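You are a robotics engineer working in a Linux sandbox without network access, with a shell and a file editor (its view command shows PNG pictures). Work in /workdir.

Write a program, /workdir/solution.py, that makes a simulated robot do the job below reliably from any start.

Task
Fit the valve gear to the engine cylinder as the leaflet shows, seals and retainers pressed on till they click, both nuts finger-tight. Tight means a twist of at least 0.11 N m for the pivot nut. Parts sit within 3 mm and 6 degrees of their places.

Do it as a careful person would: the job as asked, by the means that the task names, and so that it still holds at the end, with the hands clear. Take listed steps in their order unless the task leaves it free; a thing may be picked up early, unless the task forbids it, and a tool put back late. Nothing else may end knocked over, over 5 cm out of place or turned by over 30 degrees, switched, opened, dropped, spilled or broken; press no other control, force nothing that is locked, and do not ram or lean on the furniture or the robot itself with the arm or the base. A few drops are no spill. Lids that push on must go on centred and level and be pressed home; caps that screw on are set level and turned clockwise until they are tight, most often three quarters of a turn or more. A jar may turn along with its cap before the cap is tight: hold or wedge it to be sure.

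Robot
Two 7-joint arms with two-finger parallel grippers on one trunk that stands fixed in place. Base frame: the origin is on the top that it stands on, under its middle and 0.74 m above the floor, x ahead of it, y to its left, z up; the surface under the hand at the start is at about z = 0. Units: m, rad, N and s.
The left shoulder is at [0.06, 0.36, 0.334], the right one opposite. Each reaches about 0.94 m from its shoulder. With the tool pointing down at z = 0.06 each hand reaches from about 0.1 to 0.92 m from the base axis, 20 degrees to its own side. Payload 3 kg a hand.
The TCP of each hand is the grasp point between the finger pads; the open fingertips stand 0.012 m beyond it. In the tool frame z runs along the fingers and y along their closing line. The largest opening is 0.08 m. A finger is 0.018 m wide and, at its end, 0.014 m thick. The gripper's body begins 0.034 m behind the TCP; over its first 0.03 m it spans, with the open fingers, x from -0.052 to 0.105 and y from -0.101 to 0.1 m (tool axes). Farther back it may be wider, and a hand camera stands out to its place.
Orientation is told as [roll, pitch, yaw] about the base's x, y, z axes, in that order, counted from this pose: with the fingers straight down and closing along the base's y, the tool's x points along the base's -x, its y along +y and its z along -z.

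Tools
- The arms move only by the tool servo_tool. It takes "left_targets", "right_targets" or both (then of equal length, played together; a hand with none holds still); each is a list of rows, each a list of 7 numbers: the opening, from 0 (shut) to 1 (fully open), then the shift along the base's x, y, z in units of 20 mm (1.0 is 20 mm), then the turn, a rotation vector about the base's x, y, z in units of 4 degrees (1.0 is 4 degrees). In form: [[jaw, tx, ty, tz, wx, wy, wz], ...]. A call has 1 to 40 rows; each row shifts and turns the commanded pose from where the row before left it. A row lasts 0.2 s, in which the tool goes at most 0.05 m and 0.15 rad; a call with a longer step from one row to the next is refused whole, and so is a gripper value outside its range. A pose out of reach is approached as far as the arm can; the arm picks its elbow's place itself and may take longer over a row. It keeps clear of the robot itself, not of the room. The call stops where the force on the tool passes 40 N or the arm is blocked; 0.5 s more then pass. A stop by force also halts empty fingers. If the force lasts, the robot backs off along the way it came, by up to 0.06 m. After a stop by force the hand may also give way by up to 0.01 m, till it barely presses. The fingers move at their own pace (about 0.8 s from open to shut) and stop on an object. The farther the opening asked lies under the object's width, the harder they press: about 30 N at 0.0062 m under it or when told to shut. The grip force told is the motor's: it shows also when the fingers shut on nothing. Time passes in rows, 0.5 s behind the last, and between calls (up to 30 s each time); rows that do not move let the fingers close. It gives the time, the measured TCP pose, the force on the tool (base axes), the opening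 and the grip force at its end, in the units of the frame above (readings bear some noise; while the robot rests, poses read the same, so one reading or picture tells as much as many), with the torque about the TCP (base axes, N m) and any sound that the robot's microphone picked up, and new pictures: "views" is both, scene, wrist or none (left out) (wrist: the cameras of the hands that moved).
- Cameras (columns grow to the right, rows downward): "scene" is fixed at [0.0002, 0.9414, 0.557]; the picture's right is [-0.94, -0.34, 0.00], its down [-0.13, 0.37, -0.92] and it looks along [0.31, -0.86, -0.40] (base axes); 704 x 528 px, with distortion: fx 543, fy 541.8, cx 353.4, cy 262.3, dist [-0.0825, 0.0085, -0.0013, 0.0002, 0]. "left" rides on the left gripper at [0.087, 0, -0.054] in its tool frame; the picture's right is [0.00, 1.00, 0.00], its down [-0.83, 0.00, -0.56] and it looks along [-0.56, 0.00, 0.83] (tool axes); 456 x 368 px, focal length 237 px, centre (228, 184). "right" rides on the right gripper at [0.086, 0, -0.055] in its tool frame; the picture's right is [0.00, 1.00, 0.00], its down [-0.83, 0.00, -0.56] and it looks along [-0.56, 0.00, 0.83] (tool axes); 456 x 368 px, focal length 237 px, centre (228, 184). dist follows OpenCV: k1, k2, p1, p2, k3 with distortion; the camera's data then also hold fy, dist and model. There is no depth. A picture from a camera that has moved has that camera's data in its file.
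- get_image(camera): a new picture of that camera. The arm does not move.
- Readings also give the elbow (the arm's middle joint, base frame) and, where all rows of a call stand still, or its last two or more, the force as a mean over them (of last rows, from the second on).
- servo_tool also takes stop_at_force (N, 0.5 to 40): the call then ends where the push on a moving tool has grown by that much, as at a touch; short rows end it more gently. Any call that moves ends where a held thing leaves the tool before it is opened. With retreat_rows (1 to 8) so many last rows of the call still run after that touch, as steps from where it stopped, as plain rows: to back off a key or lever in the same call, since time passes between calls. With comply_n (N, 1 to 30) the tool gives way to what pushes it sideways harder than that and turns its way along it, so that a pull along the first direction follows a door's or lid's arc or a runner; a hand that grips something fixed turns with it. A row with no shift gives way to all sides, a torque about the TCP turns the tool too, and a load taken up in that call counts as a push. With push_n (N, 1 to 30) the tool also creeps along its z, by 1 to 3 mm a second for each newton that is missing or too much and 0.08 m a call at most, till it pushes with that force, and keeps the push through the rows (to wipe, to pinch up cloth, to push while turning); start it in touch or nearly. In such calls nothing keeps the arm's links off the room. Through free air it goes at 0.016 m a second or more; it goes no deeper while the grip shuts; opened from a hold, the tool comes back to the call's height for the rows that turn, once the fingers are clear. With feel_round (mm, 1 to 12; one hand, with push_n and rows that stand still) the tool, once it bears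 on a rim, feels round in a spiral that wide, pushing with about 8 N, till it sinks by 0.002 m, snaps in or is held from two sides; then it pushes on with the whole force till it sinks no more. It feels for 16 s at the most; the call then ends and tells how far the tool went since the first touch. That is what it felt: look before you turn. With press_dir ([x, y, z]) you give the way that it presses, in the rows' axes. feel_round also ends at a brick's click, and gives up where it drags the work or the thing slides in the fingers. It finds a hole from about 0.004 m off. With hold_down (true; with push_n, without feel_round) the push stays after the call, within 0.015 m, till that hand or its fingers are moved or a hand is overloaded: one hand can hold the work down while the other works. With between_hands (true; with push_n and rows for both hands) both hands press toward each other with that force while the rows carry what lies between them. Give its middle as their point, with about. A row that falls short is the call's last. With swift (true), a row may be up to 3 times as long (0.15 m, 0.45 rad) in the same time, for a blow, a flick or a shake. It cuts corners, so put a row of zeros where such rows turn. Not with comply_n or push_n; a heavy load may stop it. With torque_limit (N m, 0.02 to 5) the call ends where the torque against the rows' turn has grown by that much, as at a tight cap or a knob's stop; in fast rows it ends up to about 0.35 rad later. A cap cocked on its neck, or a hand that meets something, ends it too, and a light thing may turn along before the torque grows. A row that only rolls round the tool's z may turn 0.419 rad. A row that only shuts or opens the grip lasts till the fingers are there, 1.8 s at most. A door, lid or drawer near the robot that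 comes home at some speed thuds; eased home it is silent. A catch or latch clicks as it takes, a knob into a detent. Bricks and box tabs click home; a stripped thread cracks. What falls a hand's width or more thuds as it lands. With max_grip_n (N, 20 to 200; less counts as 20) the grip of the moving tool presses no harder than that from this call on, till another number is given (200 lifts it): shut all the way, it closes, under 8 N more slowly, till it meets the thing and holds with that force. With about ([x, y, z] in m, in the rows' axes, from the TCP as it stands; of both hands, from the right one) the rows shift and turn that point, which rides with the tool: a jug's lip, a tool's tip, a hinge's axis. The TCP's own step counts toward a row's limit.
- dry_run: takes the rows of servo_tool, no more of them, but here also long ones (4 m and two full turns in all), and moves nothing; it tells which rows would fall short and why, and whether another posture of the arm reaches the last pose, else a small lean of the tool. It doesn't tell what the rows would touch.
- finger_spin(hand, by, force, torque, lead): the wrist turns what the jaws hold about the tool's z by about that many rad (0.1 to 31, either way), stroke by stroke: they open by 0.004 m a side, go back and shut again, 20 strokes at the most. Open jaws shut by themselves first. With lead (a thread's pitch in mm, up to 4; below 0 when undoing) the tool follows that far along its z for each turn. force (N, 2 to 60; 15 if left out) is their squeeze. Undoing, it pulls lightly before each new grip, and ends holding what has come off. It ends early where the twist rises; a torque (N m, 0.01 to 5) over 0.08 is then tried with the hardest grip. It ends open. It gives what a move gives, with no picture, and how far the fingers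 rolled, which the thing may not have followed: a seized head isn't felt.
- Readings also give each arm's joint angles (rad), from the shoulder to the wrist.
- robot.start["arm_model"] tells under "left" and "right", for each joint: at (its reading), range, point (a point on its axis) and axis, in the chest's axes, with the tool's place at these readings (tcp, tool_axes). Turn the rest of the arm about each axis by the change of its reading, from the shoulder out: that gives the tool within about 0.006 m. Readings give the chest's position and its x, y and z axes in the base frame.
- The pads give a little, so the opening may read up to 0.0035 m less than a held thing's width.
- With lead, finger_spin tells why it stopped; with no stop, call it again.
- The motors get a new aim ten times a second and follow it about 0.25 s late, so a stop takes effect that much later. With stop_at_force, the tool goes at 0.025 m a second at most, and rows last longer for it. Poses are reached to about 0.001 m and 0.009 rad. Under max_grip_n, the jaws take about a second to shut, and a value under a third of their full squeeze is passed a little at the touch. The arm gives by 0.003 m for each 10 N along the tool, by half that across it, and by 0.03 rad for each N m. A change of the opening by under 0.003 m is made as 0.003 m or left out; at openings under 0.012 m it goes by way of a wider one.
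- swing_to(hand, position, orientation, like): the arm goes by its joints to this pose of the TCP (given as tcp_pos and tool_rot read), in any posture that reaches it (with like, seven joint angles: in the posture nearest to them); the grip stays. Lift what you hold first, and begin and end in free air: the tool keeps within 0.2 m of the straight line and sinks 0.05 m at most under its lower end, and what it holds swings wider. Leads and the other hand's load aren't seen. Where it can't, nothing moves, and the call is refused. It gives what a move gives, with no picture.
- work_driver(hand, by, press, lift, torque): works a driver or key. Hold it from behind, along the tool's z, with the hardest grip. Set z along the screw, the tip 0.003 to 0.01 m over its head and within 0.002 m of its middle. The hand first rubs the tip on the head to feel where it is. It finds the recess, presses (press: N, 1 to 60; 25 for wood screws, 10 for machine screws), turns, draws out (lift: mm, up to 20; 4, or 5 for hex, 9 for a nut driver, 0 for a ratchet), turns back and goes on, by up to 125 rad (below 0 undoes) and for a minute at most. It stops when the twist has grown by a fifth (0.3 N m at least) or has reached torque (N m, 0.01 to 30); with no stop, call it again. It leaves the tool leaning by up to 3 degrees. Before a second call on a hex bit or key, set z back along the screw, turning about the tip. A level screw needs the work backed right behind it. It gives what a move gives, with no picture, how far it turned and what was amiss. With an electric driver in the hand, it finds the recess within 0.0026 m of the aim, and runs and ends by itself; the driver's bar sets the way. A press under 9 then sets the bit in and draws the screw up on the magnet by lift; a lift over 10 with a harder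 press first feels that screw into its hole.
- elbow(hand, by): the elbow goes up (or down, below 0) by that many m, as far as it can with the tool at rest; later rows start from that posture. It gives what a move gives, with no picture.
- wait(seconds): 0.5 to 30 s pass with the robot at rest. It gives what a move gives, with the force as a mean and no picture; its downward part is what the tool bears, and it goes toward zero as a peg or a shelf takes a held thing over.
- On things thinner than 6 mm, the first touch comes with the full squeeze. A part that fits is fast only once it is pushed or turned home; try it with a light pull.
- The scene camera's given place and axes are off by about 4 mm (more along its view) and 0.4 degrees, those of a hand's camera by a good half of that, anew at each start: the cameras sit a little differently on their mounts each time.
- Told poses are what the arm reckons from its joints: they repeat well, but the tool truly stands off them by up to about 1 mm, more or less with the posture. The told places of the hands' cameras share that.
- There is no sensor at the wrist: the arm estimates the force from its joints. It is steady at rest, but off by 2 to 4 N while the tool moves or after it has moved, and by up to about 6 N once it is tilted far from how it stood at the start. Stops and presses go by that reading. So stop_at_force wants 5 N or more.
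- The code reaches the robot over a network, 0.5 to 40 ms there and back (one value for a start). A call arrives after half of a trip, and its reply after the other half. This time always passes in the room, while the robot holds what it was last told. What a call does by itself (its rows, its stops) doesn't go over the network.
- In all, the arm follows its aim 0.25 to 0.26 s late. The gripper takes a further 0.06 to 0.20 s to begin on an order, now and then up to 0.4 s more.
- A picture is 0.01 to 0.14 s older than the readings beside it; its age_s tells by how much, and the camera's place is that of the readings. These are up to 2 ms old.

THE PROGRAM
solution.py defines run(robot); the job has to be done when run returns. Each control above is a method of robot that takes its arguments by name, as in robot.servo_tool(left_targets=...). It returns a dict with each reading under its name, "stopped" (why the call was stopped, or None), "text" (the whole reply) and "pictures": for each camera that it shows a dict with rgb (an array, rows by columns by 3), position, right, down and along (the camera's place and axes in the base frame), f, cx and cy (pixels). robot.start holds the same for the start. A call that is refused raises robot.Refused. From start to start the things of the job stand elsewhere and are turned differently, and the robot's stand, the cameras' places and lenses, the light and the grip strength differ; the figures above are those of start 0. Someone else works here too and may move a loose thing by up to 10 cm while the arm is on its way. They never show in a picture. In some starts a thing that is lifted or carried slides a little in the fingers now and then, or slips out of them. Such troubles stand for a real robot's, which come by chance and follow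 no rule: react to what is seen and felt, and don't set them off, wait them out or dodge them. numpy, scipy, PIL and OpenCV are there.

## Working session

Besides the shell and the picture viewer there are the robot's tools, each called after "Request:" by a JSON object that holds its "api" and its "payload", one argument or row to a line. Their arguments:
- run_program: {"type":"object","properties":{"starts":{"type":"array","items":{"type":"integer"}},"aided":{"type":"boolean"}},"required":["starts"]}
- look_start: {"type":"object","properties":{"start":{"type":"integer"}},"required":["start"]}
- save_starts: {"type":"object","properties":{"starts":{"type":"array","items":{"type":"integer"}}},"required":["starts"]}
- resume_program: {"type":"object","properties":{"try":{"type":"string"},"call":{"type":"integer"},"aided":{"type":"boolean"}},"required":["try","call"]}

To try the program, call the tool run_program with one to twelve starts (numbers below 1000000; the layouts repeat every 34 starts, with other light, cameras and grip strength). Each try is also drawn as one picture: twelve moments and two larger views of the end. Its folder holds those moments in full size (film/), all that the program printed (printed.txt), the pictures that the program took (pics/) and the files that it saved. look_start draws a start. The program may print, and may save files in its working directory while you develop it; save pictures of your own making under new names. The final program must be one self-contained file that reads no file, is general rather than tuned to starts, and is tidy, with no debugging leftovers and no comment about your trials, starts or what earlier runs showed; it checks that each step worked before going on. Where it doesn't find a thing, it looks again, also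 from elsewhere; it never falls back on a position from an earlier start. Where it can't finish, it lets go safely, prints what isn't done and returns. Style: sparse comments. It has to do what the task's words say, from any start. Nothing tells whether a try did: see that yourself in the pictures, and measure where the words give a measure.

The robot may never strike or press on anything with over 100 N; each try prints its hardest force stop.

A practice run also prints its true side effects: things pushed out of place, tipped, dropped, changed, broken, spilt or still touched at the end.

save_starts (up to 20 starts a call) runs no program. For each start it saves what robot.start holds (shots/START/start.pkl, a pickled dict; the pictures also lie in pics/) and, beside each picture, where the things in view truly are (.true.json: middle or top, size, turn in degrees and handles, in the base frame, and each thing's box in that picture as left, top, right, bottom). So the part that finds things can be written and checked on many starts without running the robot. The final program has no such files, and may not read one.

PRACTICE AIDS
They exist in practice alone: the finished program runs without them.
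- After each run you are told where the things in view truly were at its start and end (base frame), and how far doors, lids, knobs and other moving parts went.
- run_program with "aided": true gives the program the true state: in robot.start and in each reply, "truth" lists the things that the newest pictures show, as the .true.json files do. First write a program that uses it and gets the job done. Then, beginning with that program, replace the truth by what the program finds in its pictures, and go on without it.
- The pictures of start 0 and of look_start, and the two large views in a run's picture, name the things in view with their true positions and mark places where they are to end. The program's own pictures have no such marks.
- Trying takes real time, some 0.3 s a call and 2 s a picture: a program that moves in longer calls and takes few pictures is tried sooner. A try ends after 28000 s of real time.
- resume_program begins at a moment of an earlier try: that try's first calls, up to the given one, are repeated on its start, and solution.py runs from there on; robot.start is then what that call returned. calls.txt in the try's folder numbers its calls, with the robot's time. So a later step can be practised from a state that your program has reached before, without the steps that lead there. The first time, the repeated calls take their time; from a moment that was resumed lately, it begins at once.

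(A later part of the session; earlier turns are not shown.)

Request:
{"api": "run_program", "payload": {
  "starts": [231,232,233,234,235,236,237,238,239,240],
  "aided": true
}}

```text
start 231: the program ran to its end; ended at 807 s after 462 calls; force stops 0; side effects: none; picture: runs/037_start231/film.png
truly, at the start (base frame, m): valve spring middle [0.354, 0.208, 0.017], turned 29.0 degrees; push rod middle [0.42, -0.096, 0.071], turned -90.0 degrees; rocker arm middle [0.461, -0.018, 0.007], turned 19.0 degrees; valve spring middle [0.44, 0.278, 0.017], turned 33.0 degrees; push rod middle [0.42, -0.144, 0.071], turned -90.0 degrees; rocker arm middle [0.409, -0.283, 0.007], turned -161.0 degrees; valve stem seal middle [0.239, -0.035, 0.006], turned -20.0 degrees; spring retainer middle [0.241, 0.014, 0.005], turned -79.0 degrees; valve stem seal middle [0.336, 0.282, 0.006], turned -14.0 degrees; spring retainer middle [0.208, 0.354, 0.005], turned -58.0 degrees; pivot nut middle [0.283, -0.075, 0.008], turned -113.0 degrees; leaflet middle [0.625, 0.192, 0.133], turned -88.0 degrees
truly, at the end (base frame, m): valve spring middle [0.354, 0.208, 0.017], turned 29.0 degrees; push rod middle [0.406, -0.16, 0.043], turned 170.0 degrees; rocker arm middle [0.461, -0.018, 0.007], turned 19.0 degrees; valve spring middle [0.44, 0.278, 0.017], turned 33.0 degrees; push rod middle [0.315, 0.059, 0.085], turned -90.0 degrees; rocker arm middle [0.409, -0.283, 0.007], turned -161.0 degrees; valve stem seal middle [0.239, -0.035, 0.006], turned -20.0 degrees; spring retainer middle [0.241, 0.014, 0.005], turned -79.0 degrees; pivot nut middle [0.328, -0.022, 0.008], turned 9.0 degrees; valve stem seal middle [0.336, 0.282, 0.006], turned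 -14.0 degrees; spring retainer middle [0.208, 0.354, 0.005], turned -58.0 degrees; pivot nut middle [0.283, -0.075, 0.008], turned -113.0 degrees; gear cover middle [0.395, -0.85, 0.023], turned -90.0 degrees; cluster gear middle [0.265, -0.81, 0.016], turned -90.0 degrees; leaflet middle [0.624, -0.65, 0.133], turned -90.0 degrees; gear case middle [0.295, -0.65, 0.036], turned -90.0 degrees
Stopped: the push rod would not go on
Not done: 2 x seal
Not done: 2 x spring
Not done: 2 x retainer
Not done: 1 x push rod
Not done: 2 x rocker arm
Not done: 2 x nut

start 232: the program ran to its end; ended at 823 s after 423 calls; force stops 1, the hardest at 40 N; side effects: none; picture: runs/037_start232/film.png
truly, at the start (base frame, m): valve spring middle [0.429, 0.21, 0.017], turned -50.0 degrees; push rod middle [0.42, -0.096, 0.071], turned -90.0 degrees; rocker arm middle [0.329, -0.081, 0.007], turned 119.0 degrees; valve spring middle [0.36, 0.203, 0.017], turned -131.0 degrees; push rod middle [0.42, -0.144, 0.071], turned -90.0 degrees; rocker arm middle [0.212, -0.094, 0.007], turned 15.0 degrees; valve stem seal middle [0.196, 0.166, 0.006], turned 23.0 degrees; spring retainer middle [0.286, 0.21, 0.005], turned 172.0 degrees; pivot nut middle [0.44, 0.104, 0.008], turned 168.0 degrees; valve stem seal middle [0.347, 0.374, 0.006], turned -166.0 degrees; spring retainer middle [0.282, 0.34, 0.005], turned 94.0 degrees; pivot nut middle [0.571, -0.128, 0.008], turned 5.0 degrees; leaflet middle [0.606, 0.274, 0.133], turned -90.0 degrees
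truly, at the end (base frame, m): valve spring middle [0.429, 0.21, 0.017], turned -50.0 degrees; push rod middle [0.315, 0.059, 0.085], turned -90.0 degrees; rocker arm middle [0.329, -0.081, 0.007], turned 119.0 degrees; valve spring middle [0.36, 0.203, 0.017], turned -131.0 degrees; push rod middle [0.315, 0.101, 0.085], turned 45.0 degrees; rocker arm middle [0.212, -0.094, 0.007], turned 15.0 degrees; valve stem seal middle [0.196, 0.166, 0.006], turned 23.0 degrees; spring retainer middle [0.286, 0.21, 0.005], turned 172.0 degrees; pivot nut middle [0.44, 0.104, 0.008], turned 168.0 degrees; valve stem seal middle [0.347, 0.374, 0.006], turned -166.0 degrees; spring retainer middle [0.282, 0.34, 0.005], turned 94.0 degrees; pivot nut middle [0.571, -0.128, 0.008], turned 5.0 degrees; gear cover middle [0.395, -0.85, 0.023], turned -90.0 degrees; cluster gear middle [0.265, -0.81, 0.016], turned -90.0 degrees; leaflet middle [0.624, -0.65, 0.133], turned -90.0 degrees; gear case middle [0.295, -0.65, 0.036], turned -90.0 degrees
Not done: 2 x seal
Not done: 2 x spring
Not done: 2 x retainer
Not done: 2 x rocker arm
Not done: 2 x nut

start 233: the program ran to its end; ended at 849 s after 504 calls; force stops 0; side effects: none; picture: runs/037_start233/film.png
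truly, at the start (base frame, m): valve spring middle [0.325, 0.369, 0.017], turned -176.0 degrees; push rod middle [0.37, -0.046, 0.071], turned -90.0 degrees; rocker arm middle [0.432, -0.148, 0.007], turned -165.0 degrees; push rod middle [0.37, -0.094, 0.071], turned -90.0 degrees; rocker arm middle [0.118, -0.043, 0.007], turned 133.0 degrees; valve stem seal middle [0.259, 0.251, 0.006], turned 164.0 degrees; spring retainer middle [0.425, 0.174, 0.005], turned 148.0 degrees; pivot nut middle [0.179, -0.086, 0.008], turned -7.0 degrees; valve stem seal middle [0.378, 0.251, 0.006], turned 91.0 degrees; spring retainer middle [0.418, 0.075, 0.005], turned 102.0 degrees; pivot nut middle [0.524, -0.047, 0.008], turned -62.0 degrees; leaflet middle [0.564, 0.274, 0.133], turned -90.0 degrees
truly, at the end (base frame, m): valve spring middle [0.325, 0.369, 0.017], turned -176.0 degrees; push rod middle [0.384, 0.021, 0.026], turned 36.0 degrees; rocker arm middle [0.432, -0.148, 0.007], turned -165.0 degrees; valve spring middle [0.109, 0.123, 0.017], turned 125.0 degrees; push rod middle [0.265, 0.109, 0.085], turned -165.0 degrees; rocker arm middle [0.118, -0.043, 0.007], turned 133.0 degrees; valve stem seal middle [0.259, 0.251, 0.006], turned 164.0 degrees; spring retainer middle [0.425, 0.174, 0.005], turned 148.0 degrees; pivot nut middle [0.179, -0.086, 0.008], turned -7.0 degrees; valve stem seal middle [0.378, 0.251, 0.006], turned 91.0 degrees; spring retainer middle [0.418, 0.075, 0.005], turned 102.0 degrees; pivot nut middle [0.524, -0.047, 0.008], turned -62.0 degrees; gear cover middle [0.345, -0.8, 0.023], turned -90.0 degrees; leaflet middle [0.574, -0.6, 0.133], turned -90.0 degrees; gear case middle [0.245, -0.6, 0.036], turned -90.0 degrees
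Stopped: the push rod would not go on
Not done: 2 x seal
Not done: 2 x spring
Not done: 2 x retainer
Not done: 1 x push rod
Not done: 2 x rocker arm
Not done: 2 x nut

start 234: the program ran to its end; ended at 492 s after 294 calls; force stops 0; side effects: none; picture: runs/037_start234/film.png
truly, at the start (base frame, m): valve spring middle [0.477, 0.11, 0.017], turned 71.0 degrees; push rod middle [0.42, -0.096, 0.071], turned -90.0 degrees; rocker arm middle [0.17, 0.09, 0.007], turned 89.0 degrees; valve spring middle [0.179, 0.048, 0.017], turned -60.0 degrees; push rod middle [0.42, -0.144, 0.071], turned -90.0 degrees; rocker arm middle [0.563, -0.063, 0.007], turned 163.0 degrees; valve stem seal middle [0.255, -0.03, 0.006], turned -55.0 degrees; spring retainer middle [0.399, 0.262, 0.005], turned -57.0 degrees; pivot nut middle [0.476, -0.063, 0.008], turned -158.0 degrees; valve stem seal middle [0.45, 0.219, 0.006], turned 124.0 degrees; spring retainer middle [0.467, 0.38, 0.005], turned 138.0 degrees; pivot nut middle [0.281, -0.2, 0.008], turned -147.0 degrees; leaflet middle [0.628, 0.212, 0.133], turned -91.0 degrees
truly, at the end (base frame, m): valve spring middle [0.477, 0.11, 0.017], turned 71.0 degrees; push rod middle [0.315, 0.101, 0.085], turned -15.0 degrees; rocker arm middle [0.17, 0.09, 0.007], turned 89.0 degrees; valve spring middle [0.179, 0.048, 0.017], turned -60.0 degrees; push rod middle [0.315, 0.06, 0.085], turned -90.0 degrees; rocker arm middle [0.563, -0.063, 0.007], turned 163.0 degrees; valve stem seal middle [0.255, -0.03, 0.006], turned -55.0 degrees; spring retainer middle [0.399, 0.262, 0.005], turned -57.0 degrees; pivot nut middle [0.476, -0.063, 0.008], turned -158.0 degrees; valve stem seal middle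 [0.45, 0.219, 0.006], turned 124.0 degrees; spring retainer middle [0.467, 0.38, 0.005], turned 138.0 degrees; pivot nut middle [0.281, -0.2, 0.008], turned -147.0 degrees; gear cover middle [0.395, -0.85, 0.023], turned -90.0 degrees; cluster gear middle [0.265, -0.81, 0.016], turned -90.0 degrees; leaflet middle [0.624, -0.65, 0.133], turned -90.0 degrees; gear case middle [0.295, -0.65, 0.036], turned -90.0 degrees
Not done: 2 x seal
Not done: 2 x spring
Not done: 2 x retainer
Not done: 2 x rocker arm
Not done: 2 x nut

start 235: the program ran to its end; ended at 636 s after 369 calls; force stops 0; side effects: none; picture: runs/037_start235/film.png
truly, at the start (base frame, m): valve spring middle [0.276, -0.05, 0.017], turned -159.0 degrees; push rod middle [0.42, -0.096, 0.071], turned -90.0 degrees; rocker arm middle [0.272, 0.195, 0.007], turned -43.0 degrees; valve spring middle [0.149, 0.145, 0.017], turned 30.0 degrees; push rod middle [0.42, -0.144, 0.071], turned -90.0 degrees; rocker arm middle [0.113, 0.029, 0.007], turned -43.0 degrees; valve stem seal middle [0.131, 0.191, 0.006], turned 34.0 degrees; spring retainer middle [0.143, 0.26, 0.005], turned -149.0 degrees; pivot nut middle [0.174, -0.059, 0.008], turned -4.0 degrees; valve stem seal middle [0.231, 0.059, 0.006], turned 107.0 degrees; spring retainer middle [0.337, -0.051, 0.005], turned -38.0 degrees; pivot nut middle [0.41, -0.039, 0.008], turned -7.0 degrees; leaflet middle [0.58, 0.128, 0.133], turned -79.0 degrees
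truly, at the end (base frame, m): valve spring middle [0.276, -0.05, 0.017], turned -159.0 degrees; push rod middle [0.315, 0.058, 0.085], turned -90.0 degrees; rocker arm middle [0.272, 0.195, 0.007], turned -43.0 degrees; valve spring middle [0.149, 0.145, 0.017], turned 30.0 degrees; push rod middle [0.315, 0.101, 0.085], turned 75.0 degrees; rocker arm middle [0.113, 0.029, 0.007], turned -43.0 degrees; valve stem seal middle [0.131, 0.191, 0.006], turned 34.0 degrees; spring retainer middle [0.143, 0.26, 0.005], turned -149.0 degrees; pivot nut middle [0.174, -0.059, 0.008], turned -4.0 degrees; valve stem seal middle [0.231, 0.059, 0.006], turned 107.0 degrees; spring retainer middle [0.337, -0.051, 0.005], turned -38.0 degrees; pivot nut middle [0.44, -0.047, 0.008], turned 16.0 degrees; gear cover middle [0.395, -0.85, 0.023], turned -90.0 degrees; cluster gear middle [0.265, -0.81, 0.016], turned -90.0 degrees; leaflet middle [0.624, -0.65, 0.133], turned -90.0 degrees; gear case middle [0.295, -0.65, 0.036], turned -90.0 degrees
Not done: 2 x seal
Not done: 2 x spring
Not done: 2 x retainer
Not done: 2 x rocker arm
Not done: 2 x nut

start 236: the program ran to its end; ended at 801 s after 470 calls; force stops 0; side effects: none; picture: runs/037_start236/film.png
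truly, at the start (base frame, m): valve spring middle [0.161, 0.191, 0.017], turned -106.0 degrees; push rod middle [0.42, -0.046, 0.071], turned -90.0 degrees; rocker arm middle [0.308, -0.162, 0.007], turned 166.0 degrees; valve spring middle [0.238, 0.21, 0.017], turned -79.0 degrees; push rod middle [0.42, -0.094, 0.071], turned -90.0 degrees; rocker arm middle [0.547, -0.073, 0.007], turned -100.0 degrees; spring retainer middle [0.219, 0.16, 0.005], turned 159.0 degrees; pivot nut middle [0.151, 0.01, 0.008], turned -73.0 degrees; valve stem seal middle [0.467, 0.373, 0.006], turned -58.0 degrees; spring retainer middle [0.479, 0.151, 0.005], turned -96.0 degrees; pivot nut middle [0.161, 0.085, 0.008], turned 131.0 degrees; leaflet middle [0.624, 0.23, 0.133], turned -90.0 degrees
truly, at the end (base frame, m): valve spring middle [0.161, 0.191, 0.017], turned -106.0 degrees; push rod middle [0.315, 0.108, 0.085], turned -89.0 degrees; rocker arm middle [0.308, -0.162, 0.007], turned 166.0 degrees; valve spring middle [0.238, 0.21, 0.017], turned -79.0 degrees; push rod middle [0.408, 0.023, 0.025], turned 11.0 degrees; rocker arm middle [0.547, -0.073, 0.007], turned -100.0 degrees; valve stem seal middle [0.344, -0.04, 0.006], turned 138.0 degrees; spring retainer middle [0.219, 0.16, 0.005], turned 159.0 degrees; pivot nut middle [0.151, 0.01, 0.008], turned -73.0 degrees; valve stem seal middle [0.467, 0.373, 0.006], turned -58.0 degrees; spring retainer middle [0.479, 0.151, 0.005], turned -96.0 degrees; pivot nut middle [0.161, 0.085, 0.008], turned 131.0 degrees; gear cover middle [0.395, -0.8, 0.023], turned -90.0 degrees; cluster gear middle [0.265, -0.76, 0.016], turned -90.0 degrees; leaflet middle [0.624, -0.6, 0.133], turned -90.0 degrees; gear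 case middle [0.295, -0.6, 0.036], turned -90.0 degrees
Stopped: the push rod would not go on
Not done: 2 x seal
Not done: 2 x spring
Not done: 2 x retainer
Not done: 1 x push rod
Not done: 2 x rocker arm
Not done: 2 x nut

start 237: the program ran to its end; ended at 809 s after 443 calls; force stops 0; side effects: none; picture: runs/037_start237/film.png
truly, at the start (base frame, m): valve spring middle [0.404, 0.364, 0.017], turned 98.0 degrees; push rod middle [0.42, -0.096, 0.071], turned -90.0 degrees; rocker arm middle [0.267, -0.058, 0.007], turned 27.0 degrees; valve spring middle [0.341, 0.299, 0.017], turned -161.0 degrees; push rod middle [0.42, -0.144, 0.071], turned -90.0 degrees; rocker arm middle [0.463, 0.11, 0.007], turned -32.0 degrees; valve stem seal middle [0.276, 0.193, 0.006], turned -164.0 degrees; spring retainer middle [0.489, -0.058, 0.005], turned -25.0 degrees; pivot nut middle [0.599, -0.043, 0.008], turned -113.0 degrees; valve stem seal middle [0.234, 0.016, 0.006], turned 106.0 degrees; spring retainer middle [0.198, 0.317, 0.005], turned 122.0 degrees; pivot nut middle [0.238, 0.094, 0.008], turned -99.0 degrees; leaflet middle [0.617, 0.21, 0.133], turned -90.0 degrees
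truly, at the end (base frame, m): valve spring middle [0.404, 0.364, 0.017], turned 98.0 degrees; push rod middle [0.367, -0.016, 0.003], turned -103.0 degrees; rocker arm middle [0.267, -0.058, 0.007], turned 27.0 degrees; valve spring middle [0.341, 0.299, 0.017], turned -161.0 degrees; push rod middle [0.314, 0.059, 0.085], turned -90.0 degrees; rocker arm middle [0.463, 0.11, 0.007], turned -32.0 degrees; valve stem seal middle [0.276, 0.193, 0.006], turned -164.0 degrees; spring retainer middle [0.489, -0.058, 0.005], turned -25.0 degrees; pivot nut middle [0.599, -0.043, 0.008], turned -113.0 degrees; valve stem seal middle [0.234, 0.016, 0.006], turned 106.0 degrees; spring retainer middle [0.198, 0.317, 0.005], turned 122.0 degrees; pivot nut middle [0.238, 0.094, 0.008], turned -99.0 degrees; gear cover middle [0.395, -0.85, 0.023], turned -90.0 degrees; leaflet middle [0.624, -0.65, 0.133], turned -90.0 degrees; gear case middle [0.295, -0.65, 0.036], turned -90.0 degrees
Stopped: the push rod would not go on
Not done: 2 x seal
Not done: 2 x spring
Not done: 2 x retainer
Not done: 1 x push rod
Not done: 2 x rocker arm
Not done: 2 x nut

start 238: the program ran to its end; ended at 349 s after 230 calls; force stops 0; side effects: none; picture: runs/037_start238/film.png
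truly, at the start (base frame, m): valve spring middle [0.284, 0.213, 0.017], turned -29.0 degrees; push rod middle [0.42, -0.096, 0.071], turned -90.0 degrees; rocker arm middle [0.209, 0.189, 0.007], turned 110.0 degrees; valve spring middle [0.458, 0.091, 0.017], turned 137.0 degrees; push rod middle [0.42, -0.144, 0.071], turned -90.0 degrees; rocker arm middle [0.285, -0.171, 0.007], turned -77.0 degrees; spring retainer middle [0.387, 0.339, 0.005], turned 29.0 degrees; pivot nut middle [0.397, -0.223, 0.008], turned 70.0 degrees; valve stem seal middle [0.444, 0.185, 0.006], turned 10.0 degrees; spring retainer middle [0.279, 0.166, 0.005], turned 3.0 degrees; pivot nut middle [0.61, -0.07, 0.008], turned 98.0 degrees; leaflet middle [0.607, 0.227, 0.133], turned -89.0 degrees
truly, at the end (base frame, m): valve spring middle [0.284, 0.213, 0.017], turned -29.0 degrees; push rod middle [0.315, 0.101, 0.085], turned -161.0 degrees; rocker arm middle [0.209, 0.189, 0.007], turned 110.0 degrees; valve spring middle [0.458, 0.091, 0.017], turned 137.0 degrees; push rod middle [0.316, 0.059, 0.085], turned -92.0 degrees; rocker arm middle [0.285, -0.171, 0.007], turned -77.0 degrees; spring retainer middle [0.387, 0.339, 0.005], turned 29.0 degrees; pivot nut middle [0.397, -0.223, 0.008], turned 70.0 degrees; valve stem seal middle [0.444, 0.185, 0.006], turned 10.0 degrees; spring retainer middle [0.279, 0.166, 0.005], turned 3.0 degrees; pivot nut middle [0.61, -0.07, 0.008], turned 98.0 degrees; gear cover middle [0.395, -0.85, 0.023], turned -90.0 degrees; cluster gear middle [0.265, -0.81, 0.016], turned -90.0 degrees; leaflet middle [0.624, -0.65, 0.133], turned -90.0 degrees; gear case middle [0.295, -0.65, 0.036], turned -90.0 degrees
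Not done: 2 x seal
Not done: 2 x spring
Not done: 2 x retainer
Not done: 2 x rocker arm
Not done: 2 x nut

start 239: the program ran to its end; ended at 924 s after 485 calls; force stops 1, the hardest at 40 N; side effects: none; picture: runs/037_start239/film.png
truly, at the start (base frame, m): valve spring middle [0.425, 0.217, 0.017], turned 41.0 degrees; push rod middle [0.42, -0.096, 0.071], turned -90.0 degrees; rocker arm middle [0.483, -0.049, 0.007], turned 169.0 degrees; valve spring middle [0.13, 0.231, 0.017], turned -54.0 degrees; push rod middle [0.42, -0.144, 0.071], turned -90.0 degrees; rocker arm middle [0.167, 0.056, 0.007], turned 130.0 degrees; valve stem seal middle [0.258, 0.273, 0.006], turned 25.0 degrees; spring retainer middle [0.237, 0.328, 0.005], turned -42.0 degrees; pivot nut middle [0.389, -0.253, 0.008], turned 20.0 degrees; valve stem seal middle [0.264, 0.18, 0.006], turned 167.0 degrees; spring retainer middle [0.204, 0.146, 0.005], turned -121.0 degrees; leaflet middle [0.596, 0.239, 0.133], turned -97.0 degrees
truly, at the end (base frame, m): valve spring middle [0.425, 0.217, 0.017], turned 41.0 degrees; push rod middle [0.401, 0.379, 0.003], turned 3.0 degrees; rocker arm middle [0.483, -0.049, 0.007], turned 169.0 degrees; valve spring middle [0.13, 0.231, 0.017], turned -54.0 degrees; push rod middle [0.316, 0.059, 0.085], turned -90.0 degrees; rocker arm middle [0.167, 0.056, 0.007], turned 130.0 degrees; valve stem seal middle [0.258, 0.273, 0.006], turned 25.0 degrees; spring retainer middle [0.237, 0.328, 0.005], turned -42.0 degrees; pivot nut middle [0.389, -0.253, 0.008], turned 20.0 degrees; valve stem seal middle [0.264, 0.18, 0.006], turned 167.0 degrees; spring retainer middle [0.204, 0.146, 0.005], turned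 -121.0 degrees; gear cover middle [0.395, -0.85, 0.023], turned -90.0 degrees; cluster gear middle [0.265, -0.81, 0.016], turned -90.0 degrees; leaflet middle [0.624, -0.65, 0.133], turned -90.0 degrees; gear case middle [0.295, -0.65, 0.036], turned -90.0 degrees
Stopped: the push rod would not go on
Not done: 2 x seal
Not done: 2 x spring
Not done: 2 x retainer
Not done: 1 x push rod
Not done: 2 x rocker arm
Not done: 2 x nut

start 240: the program ran to its end; ended at 600 s after 337 calls; force stops 0; side effects: none; picture: runs/037_start240/film.png
truly, at the start (base frame, m): valve spring middle [0.205, 0.056, 0.017], turned -165.0 degrees; push rod middle [0.42, -0.096, 0.071], turned -90.0 degrees; rocker arm middle [0.233, 0.205, 0.007], turned 101.0 degrees; valve spring middle [0.382, 0.218, 0.017], turned -10.0 degrees; push rod middle [0.42, -0.144, 0.071], turned -90.0 degrees; rocker arm middle [0.299, -0.211, 0.007], turned 175.0 degrees; valve stem seal middle [0.241, 0.005, 0.006], turned 149.0 degrees; spring retainer middle [0.367, 0.262, 0.005], turned 90.0 degrees; pivot nut middle [0.25, -0.103, 0.008], turned -6.0 degrees; valve stem seal middle [0.345, 0.193, 0.006], turned -4.0 degrees; spring retainer middle [0.147, 0.225, 0.005], turned -169.0 degrees; pivot nut middle [0.318, -0.061, 0.008], turned 134.0 degrees; leaflet middle [0.609, 0.073, 0.133], turned -89.0 degrees
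truly, at the end (base frame, m): valve spring middle [0.205, 0.056, 0.017], turned -165.0 degrees; push rod middle [0.315, 0.101, 0.085], turned 166.0 degrees; rocker arm middle [0.233, 0.205, 0.007], turned 101.0 degrees; valve spring middle [0.382, 0.218, 0.017], turned -10.0 degrees; push rod middle [0.314, 0.059, 0.085], turned -90.0 degrees; rocker arm middle [0.299, -0.211, 0.007], turned 175.0 degrees; valve stem seal middle [0.241, 0.005, 0.006], turned 149.0 degrees; spring retainer middle [0.341, 0.307, 0.005], turned -114.0 degrees; pivot nut middle [0.25, -0.103, 0.008], turned -6.0 degrees; valve stem seal middle [0.345, 0.193, 0.006], turned -4.0 degrees; spring retainer middle [0.147, 0.225, 0.005], turned -169.0 degrees; pivot nut middle [0.318, -0.061, 0.008], turned 134.0 degrees; gear cover middle [0.395, -0.85, 0.023], turned -90.0 degrees; cluster gear middle [0.265, -0.81, 0.016], turned -90.0 degrees; leaflet middle [0.624, -0.65, 0.133], turned -90.0 degrees; gear case middle [0.295, -0.65, 0.036], turned -90.0 degrees
Not done: 2 x seal
Not done: 2 x spring
Not done: 2 x retainer
Not done: 2 x rocker arm
Not done: 2 x nut
```

```bash
cd /workdir; ls; ls runs | tail -15; wc -l src/*.py; python3 tools/sum.py 037 239 237 2>&1 | cut -c1-220 | head -120
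```

```text
old
pics
runs
shots
solution.py
src
start0
tools
v
036_start221
036_start225
036_start227
036_start229
036_start230
037_start231
037_start232
037_start233
037_start234
037_start235
037_start236
037_start237
037_start238
037_start239
037_start240
   100 src/10_geom.py
   100 src/20_shape.py
    48 src/25_models.py
   193 src/30_view.py
   186 src/35_body.py
   143 src/37_parts.py
   133 src/40_arm.py
   109 src/45_sight.py
   106 src/46_find.py
   354 src/50_plan.py
   281 src/55_scout.py
   293 src/60_job.py
  2046 total
== 237 L33 443 calls 809.4 s surveys 10 staged 1 Stopped: the push rod would not go on | Not done: 2 x seal |
   10 push rod - | !! 51 ['heard: thud']
   12 push rod - | dropped on purpose [ 0.39 -0.03  0.33]
   20 push rod - | no push rod lies where one seemed to [ 0.36 -0.05  0.22]
   57 push rod 2 | !! 225 ['heard: thud']
   59 push rod 2 | dropped on purpose [ 0.31 -0.    0.33]
   66 push rod 2 | no push rod lies where one seemed to [ 0.37 -0.03  0.23]
   75 push rod 2 | no push rod lies where one seemed to [ 0.37 -0.03  0.22]
== 239 L1 485 calls 924.2 s surveys 5 staged 5 Stopped: the push rod would not go on | Not done: 2 x seal |
   10 push rod - | !! 51 ['heard: thud']
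   12 push rod - | dropped on purpose [ 0.39 -0.03  0.33]
   40 push rod - | !! 141 ["left hand out of reach, approached as far as the arm can: row 1 (row 1: the arm would meet the robot's body; sh
   52 push rod 2 | SLIP [0.39 0.4  0.09]
   65 push rod 2 | !! 246 ['heard: thud']
   67 push rod 2 | dropped on purpose [0.36 0.22 0.33]
   109 push rod 2 | !! 416 ['stopped in row 1 (left hand): the force on the tool passed its limit at 40 N (the readings are from after the s
   111 push rod 2 | the fingers did not close on the push rod [0.4  0.38 0.01]
```

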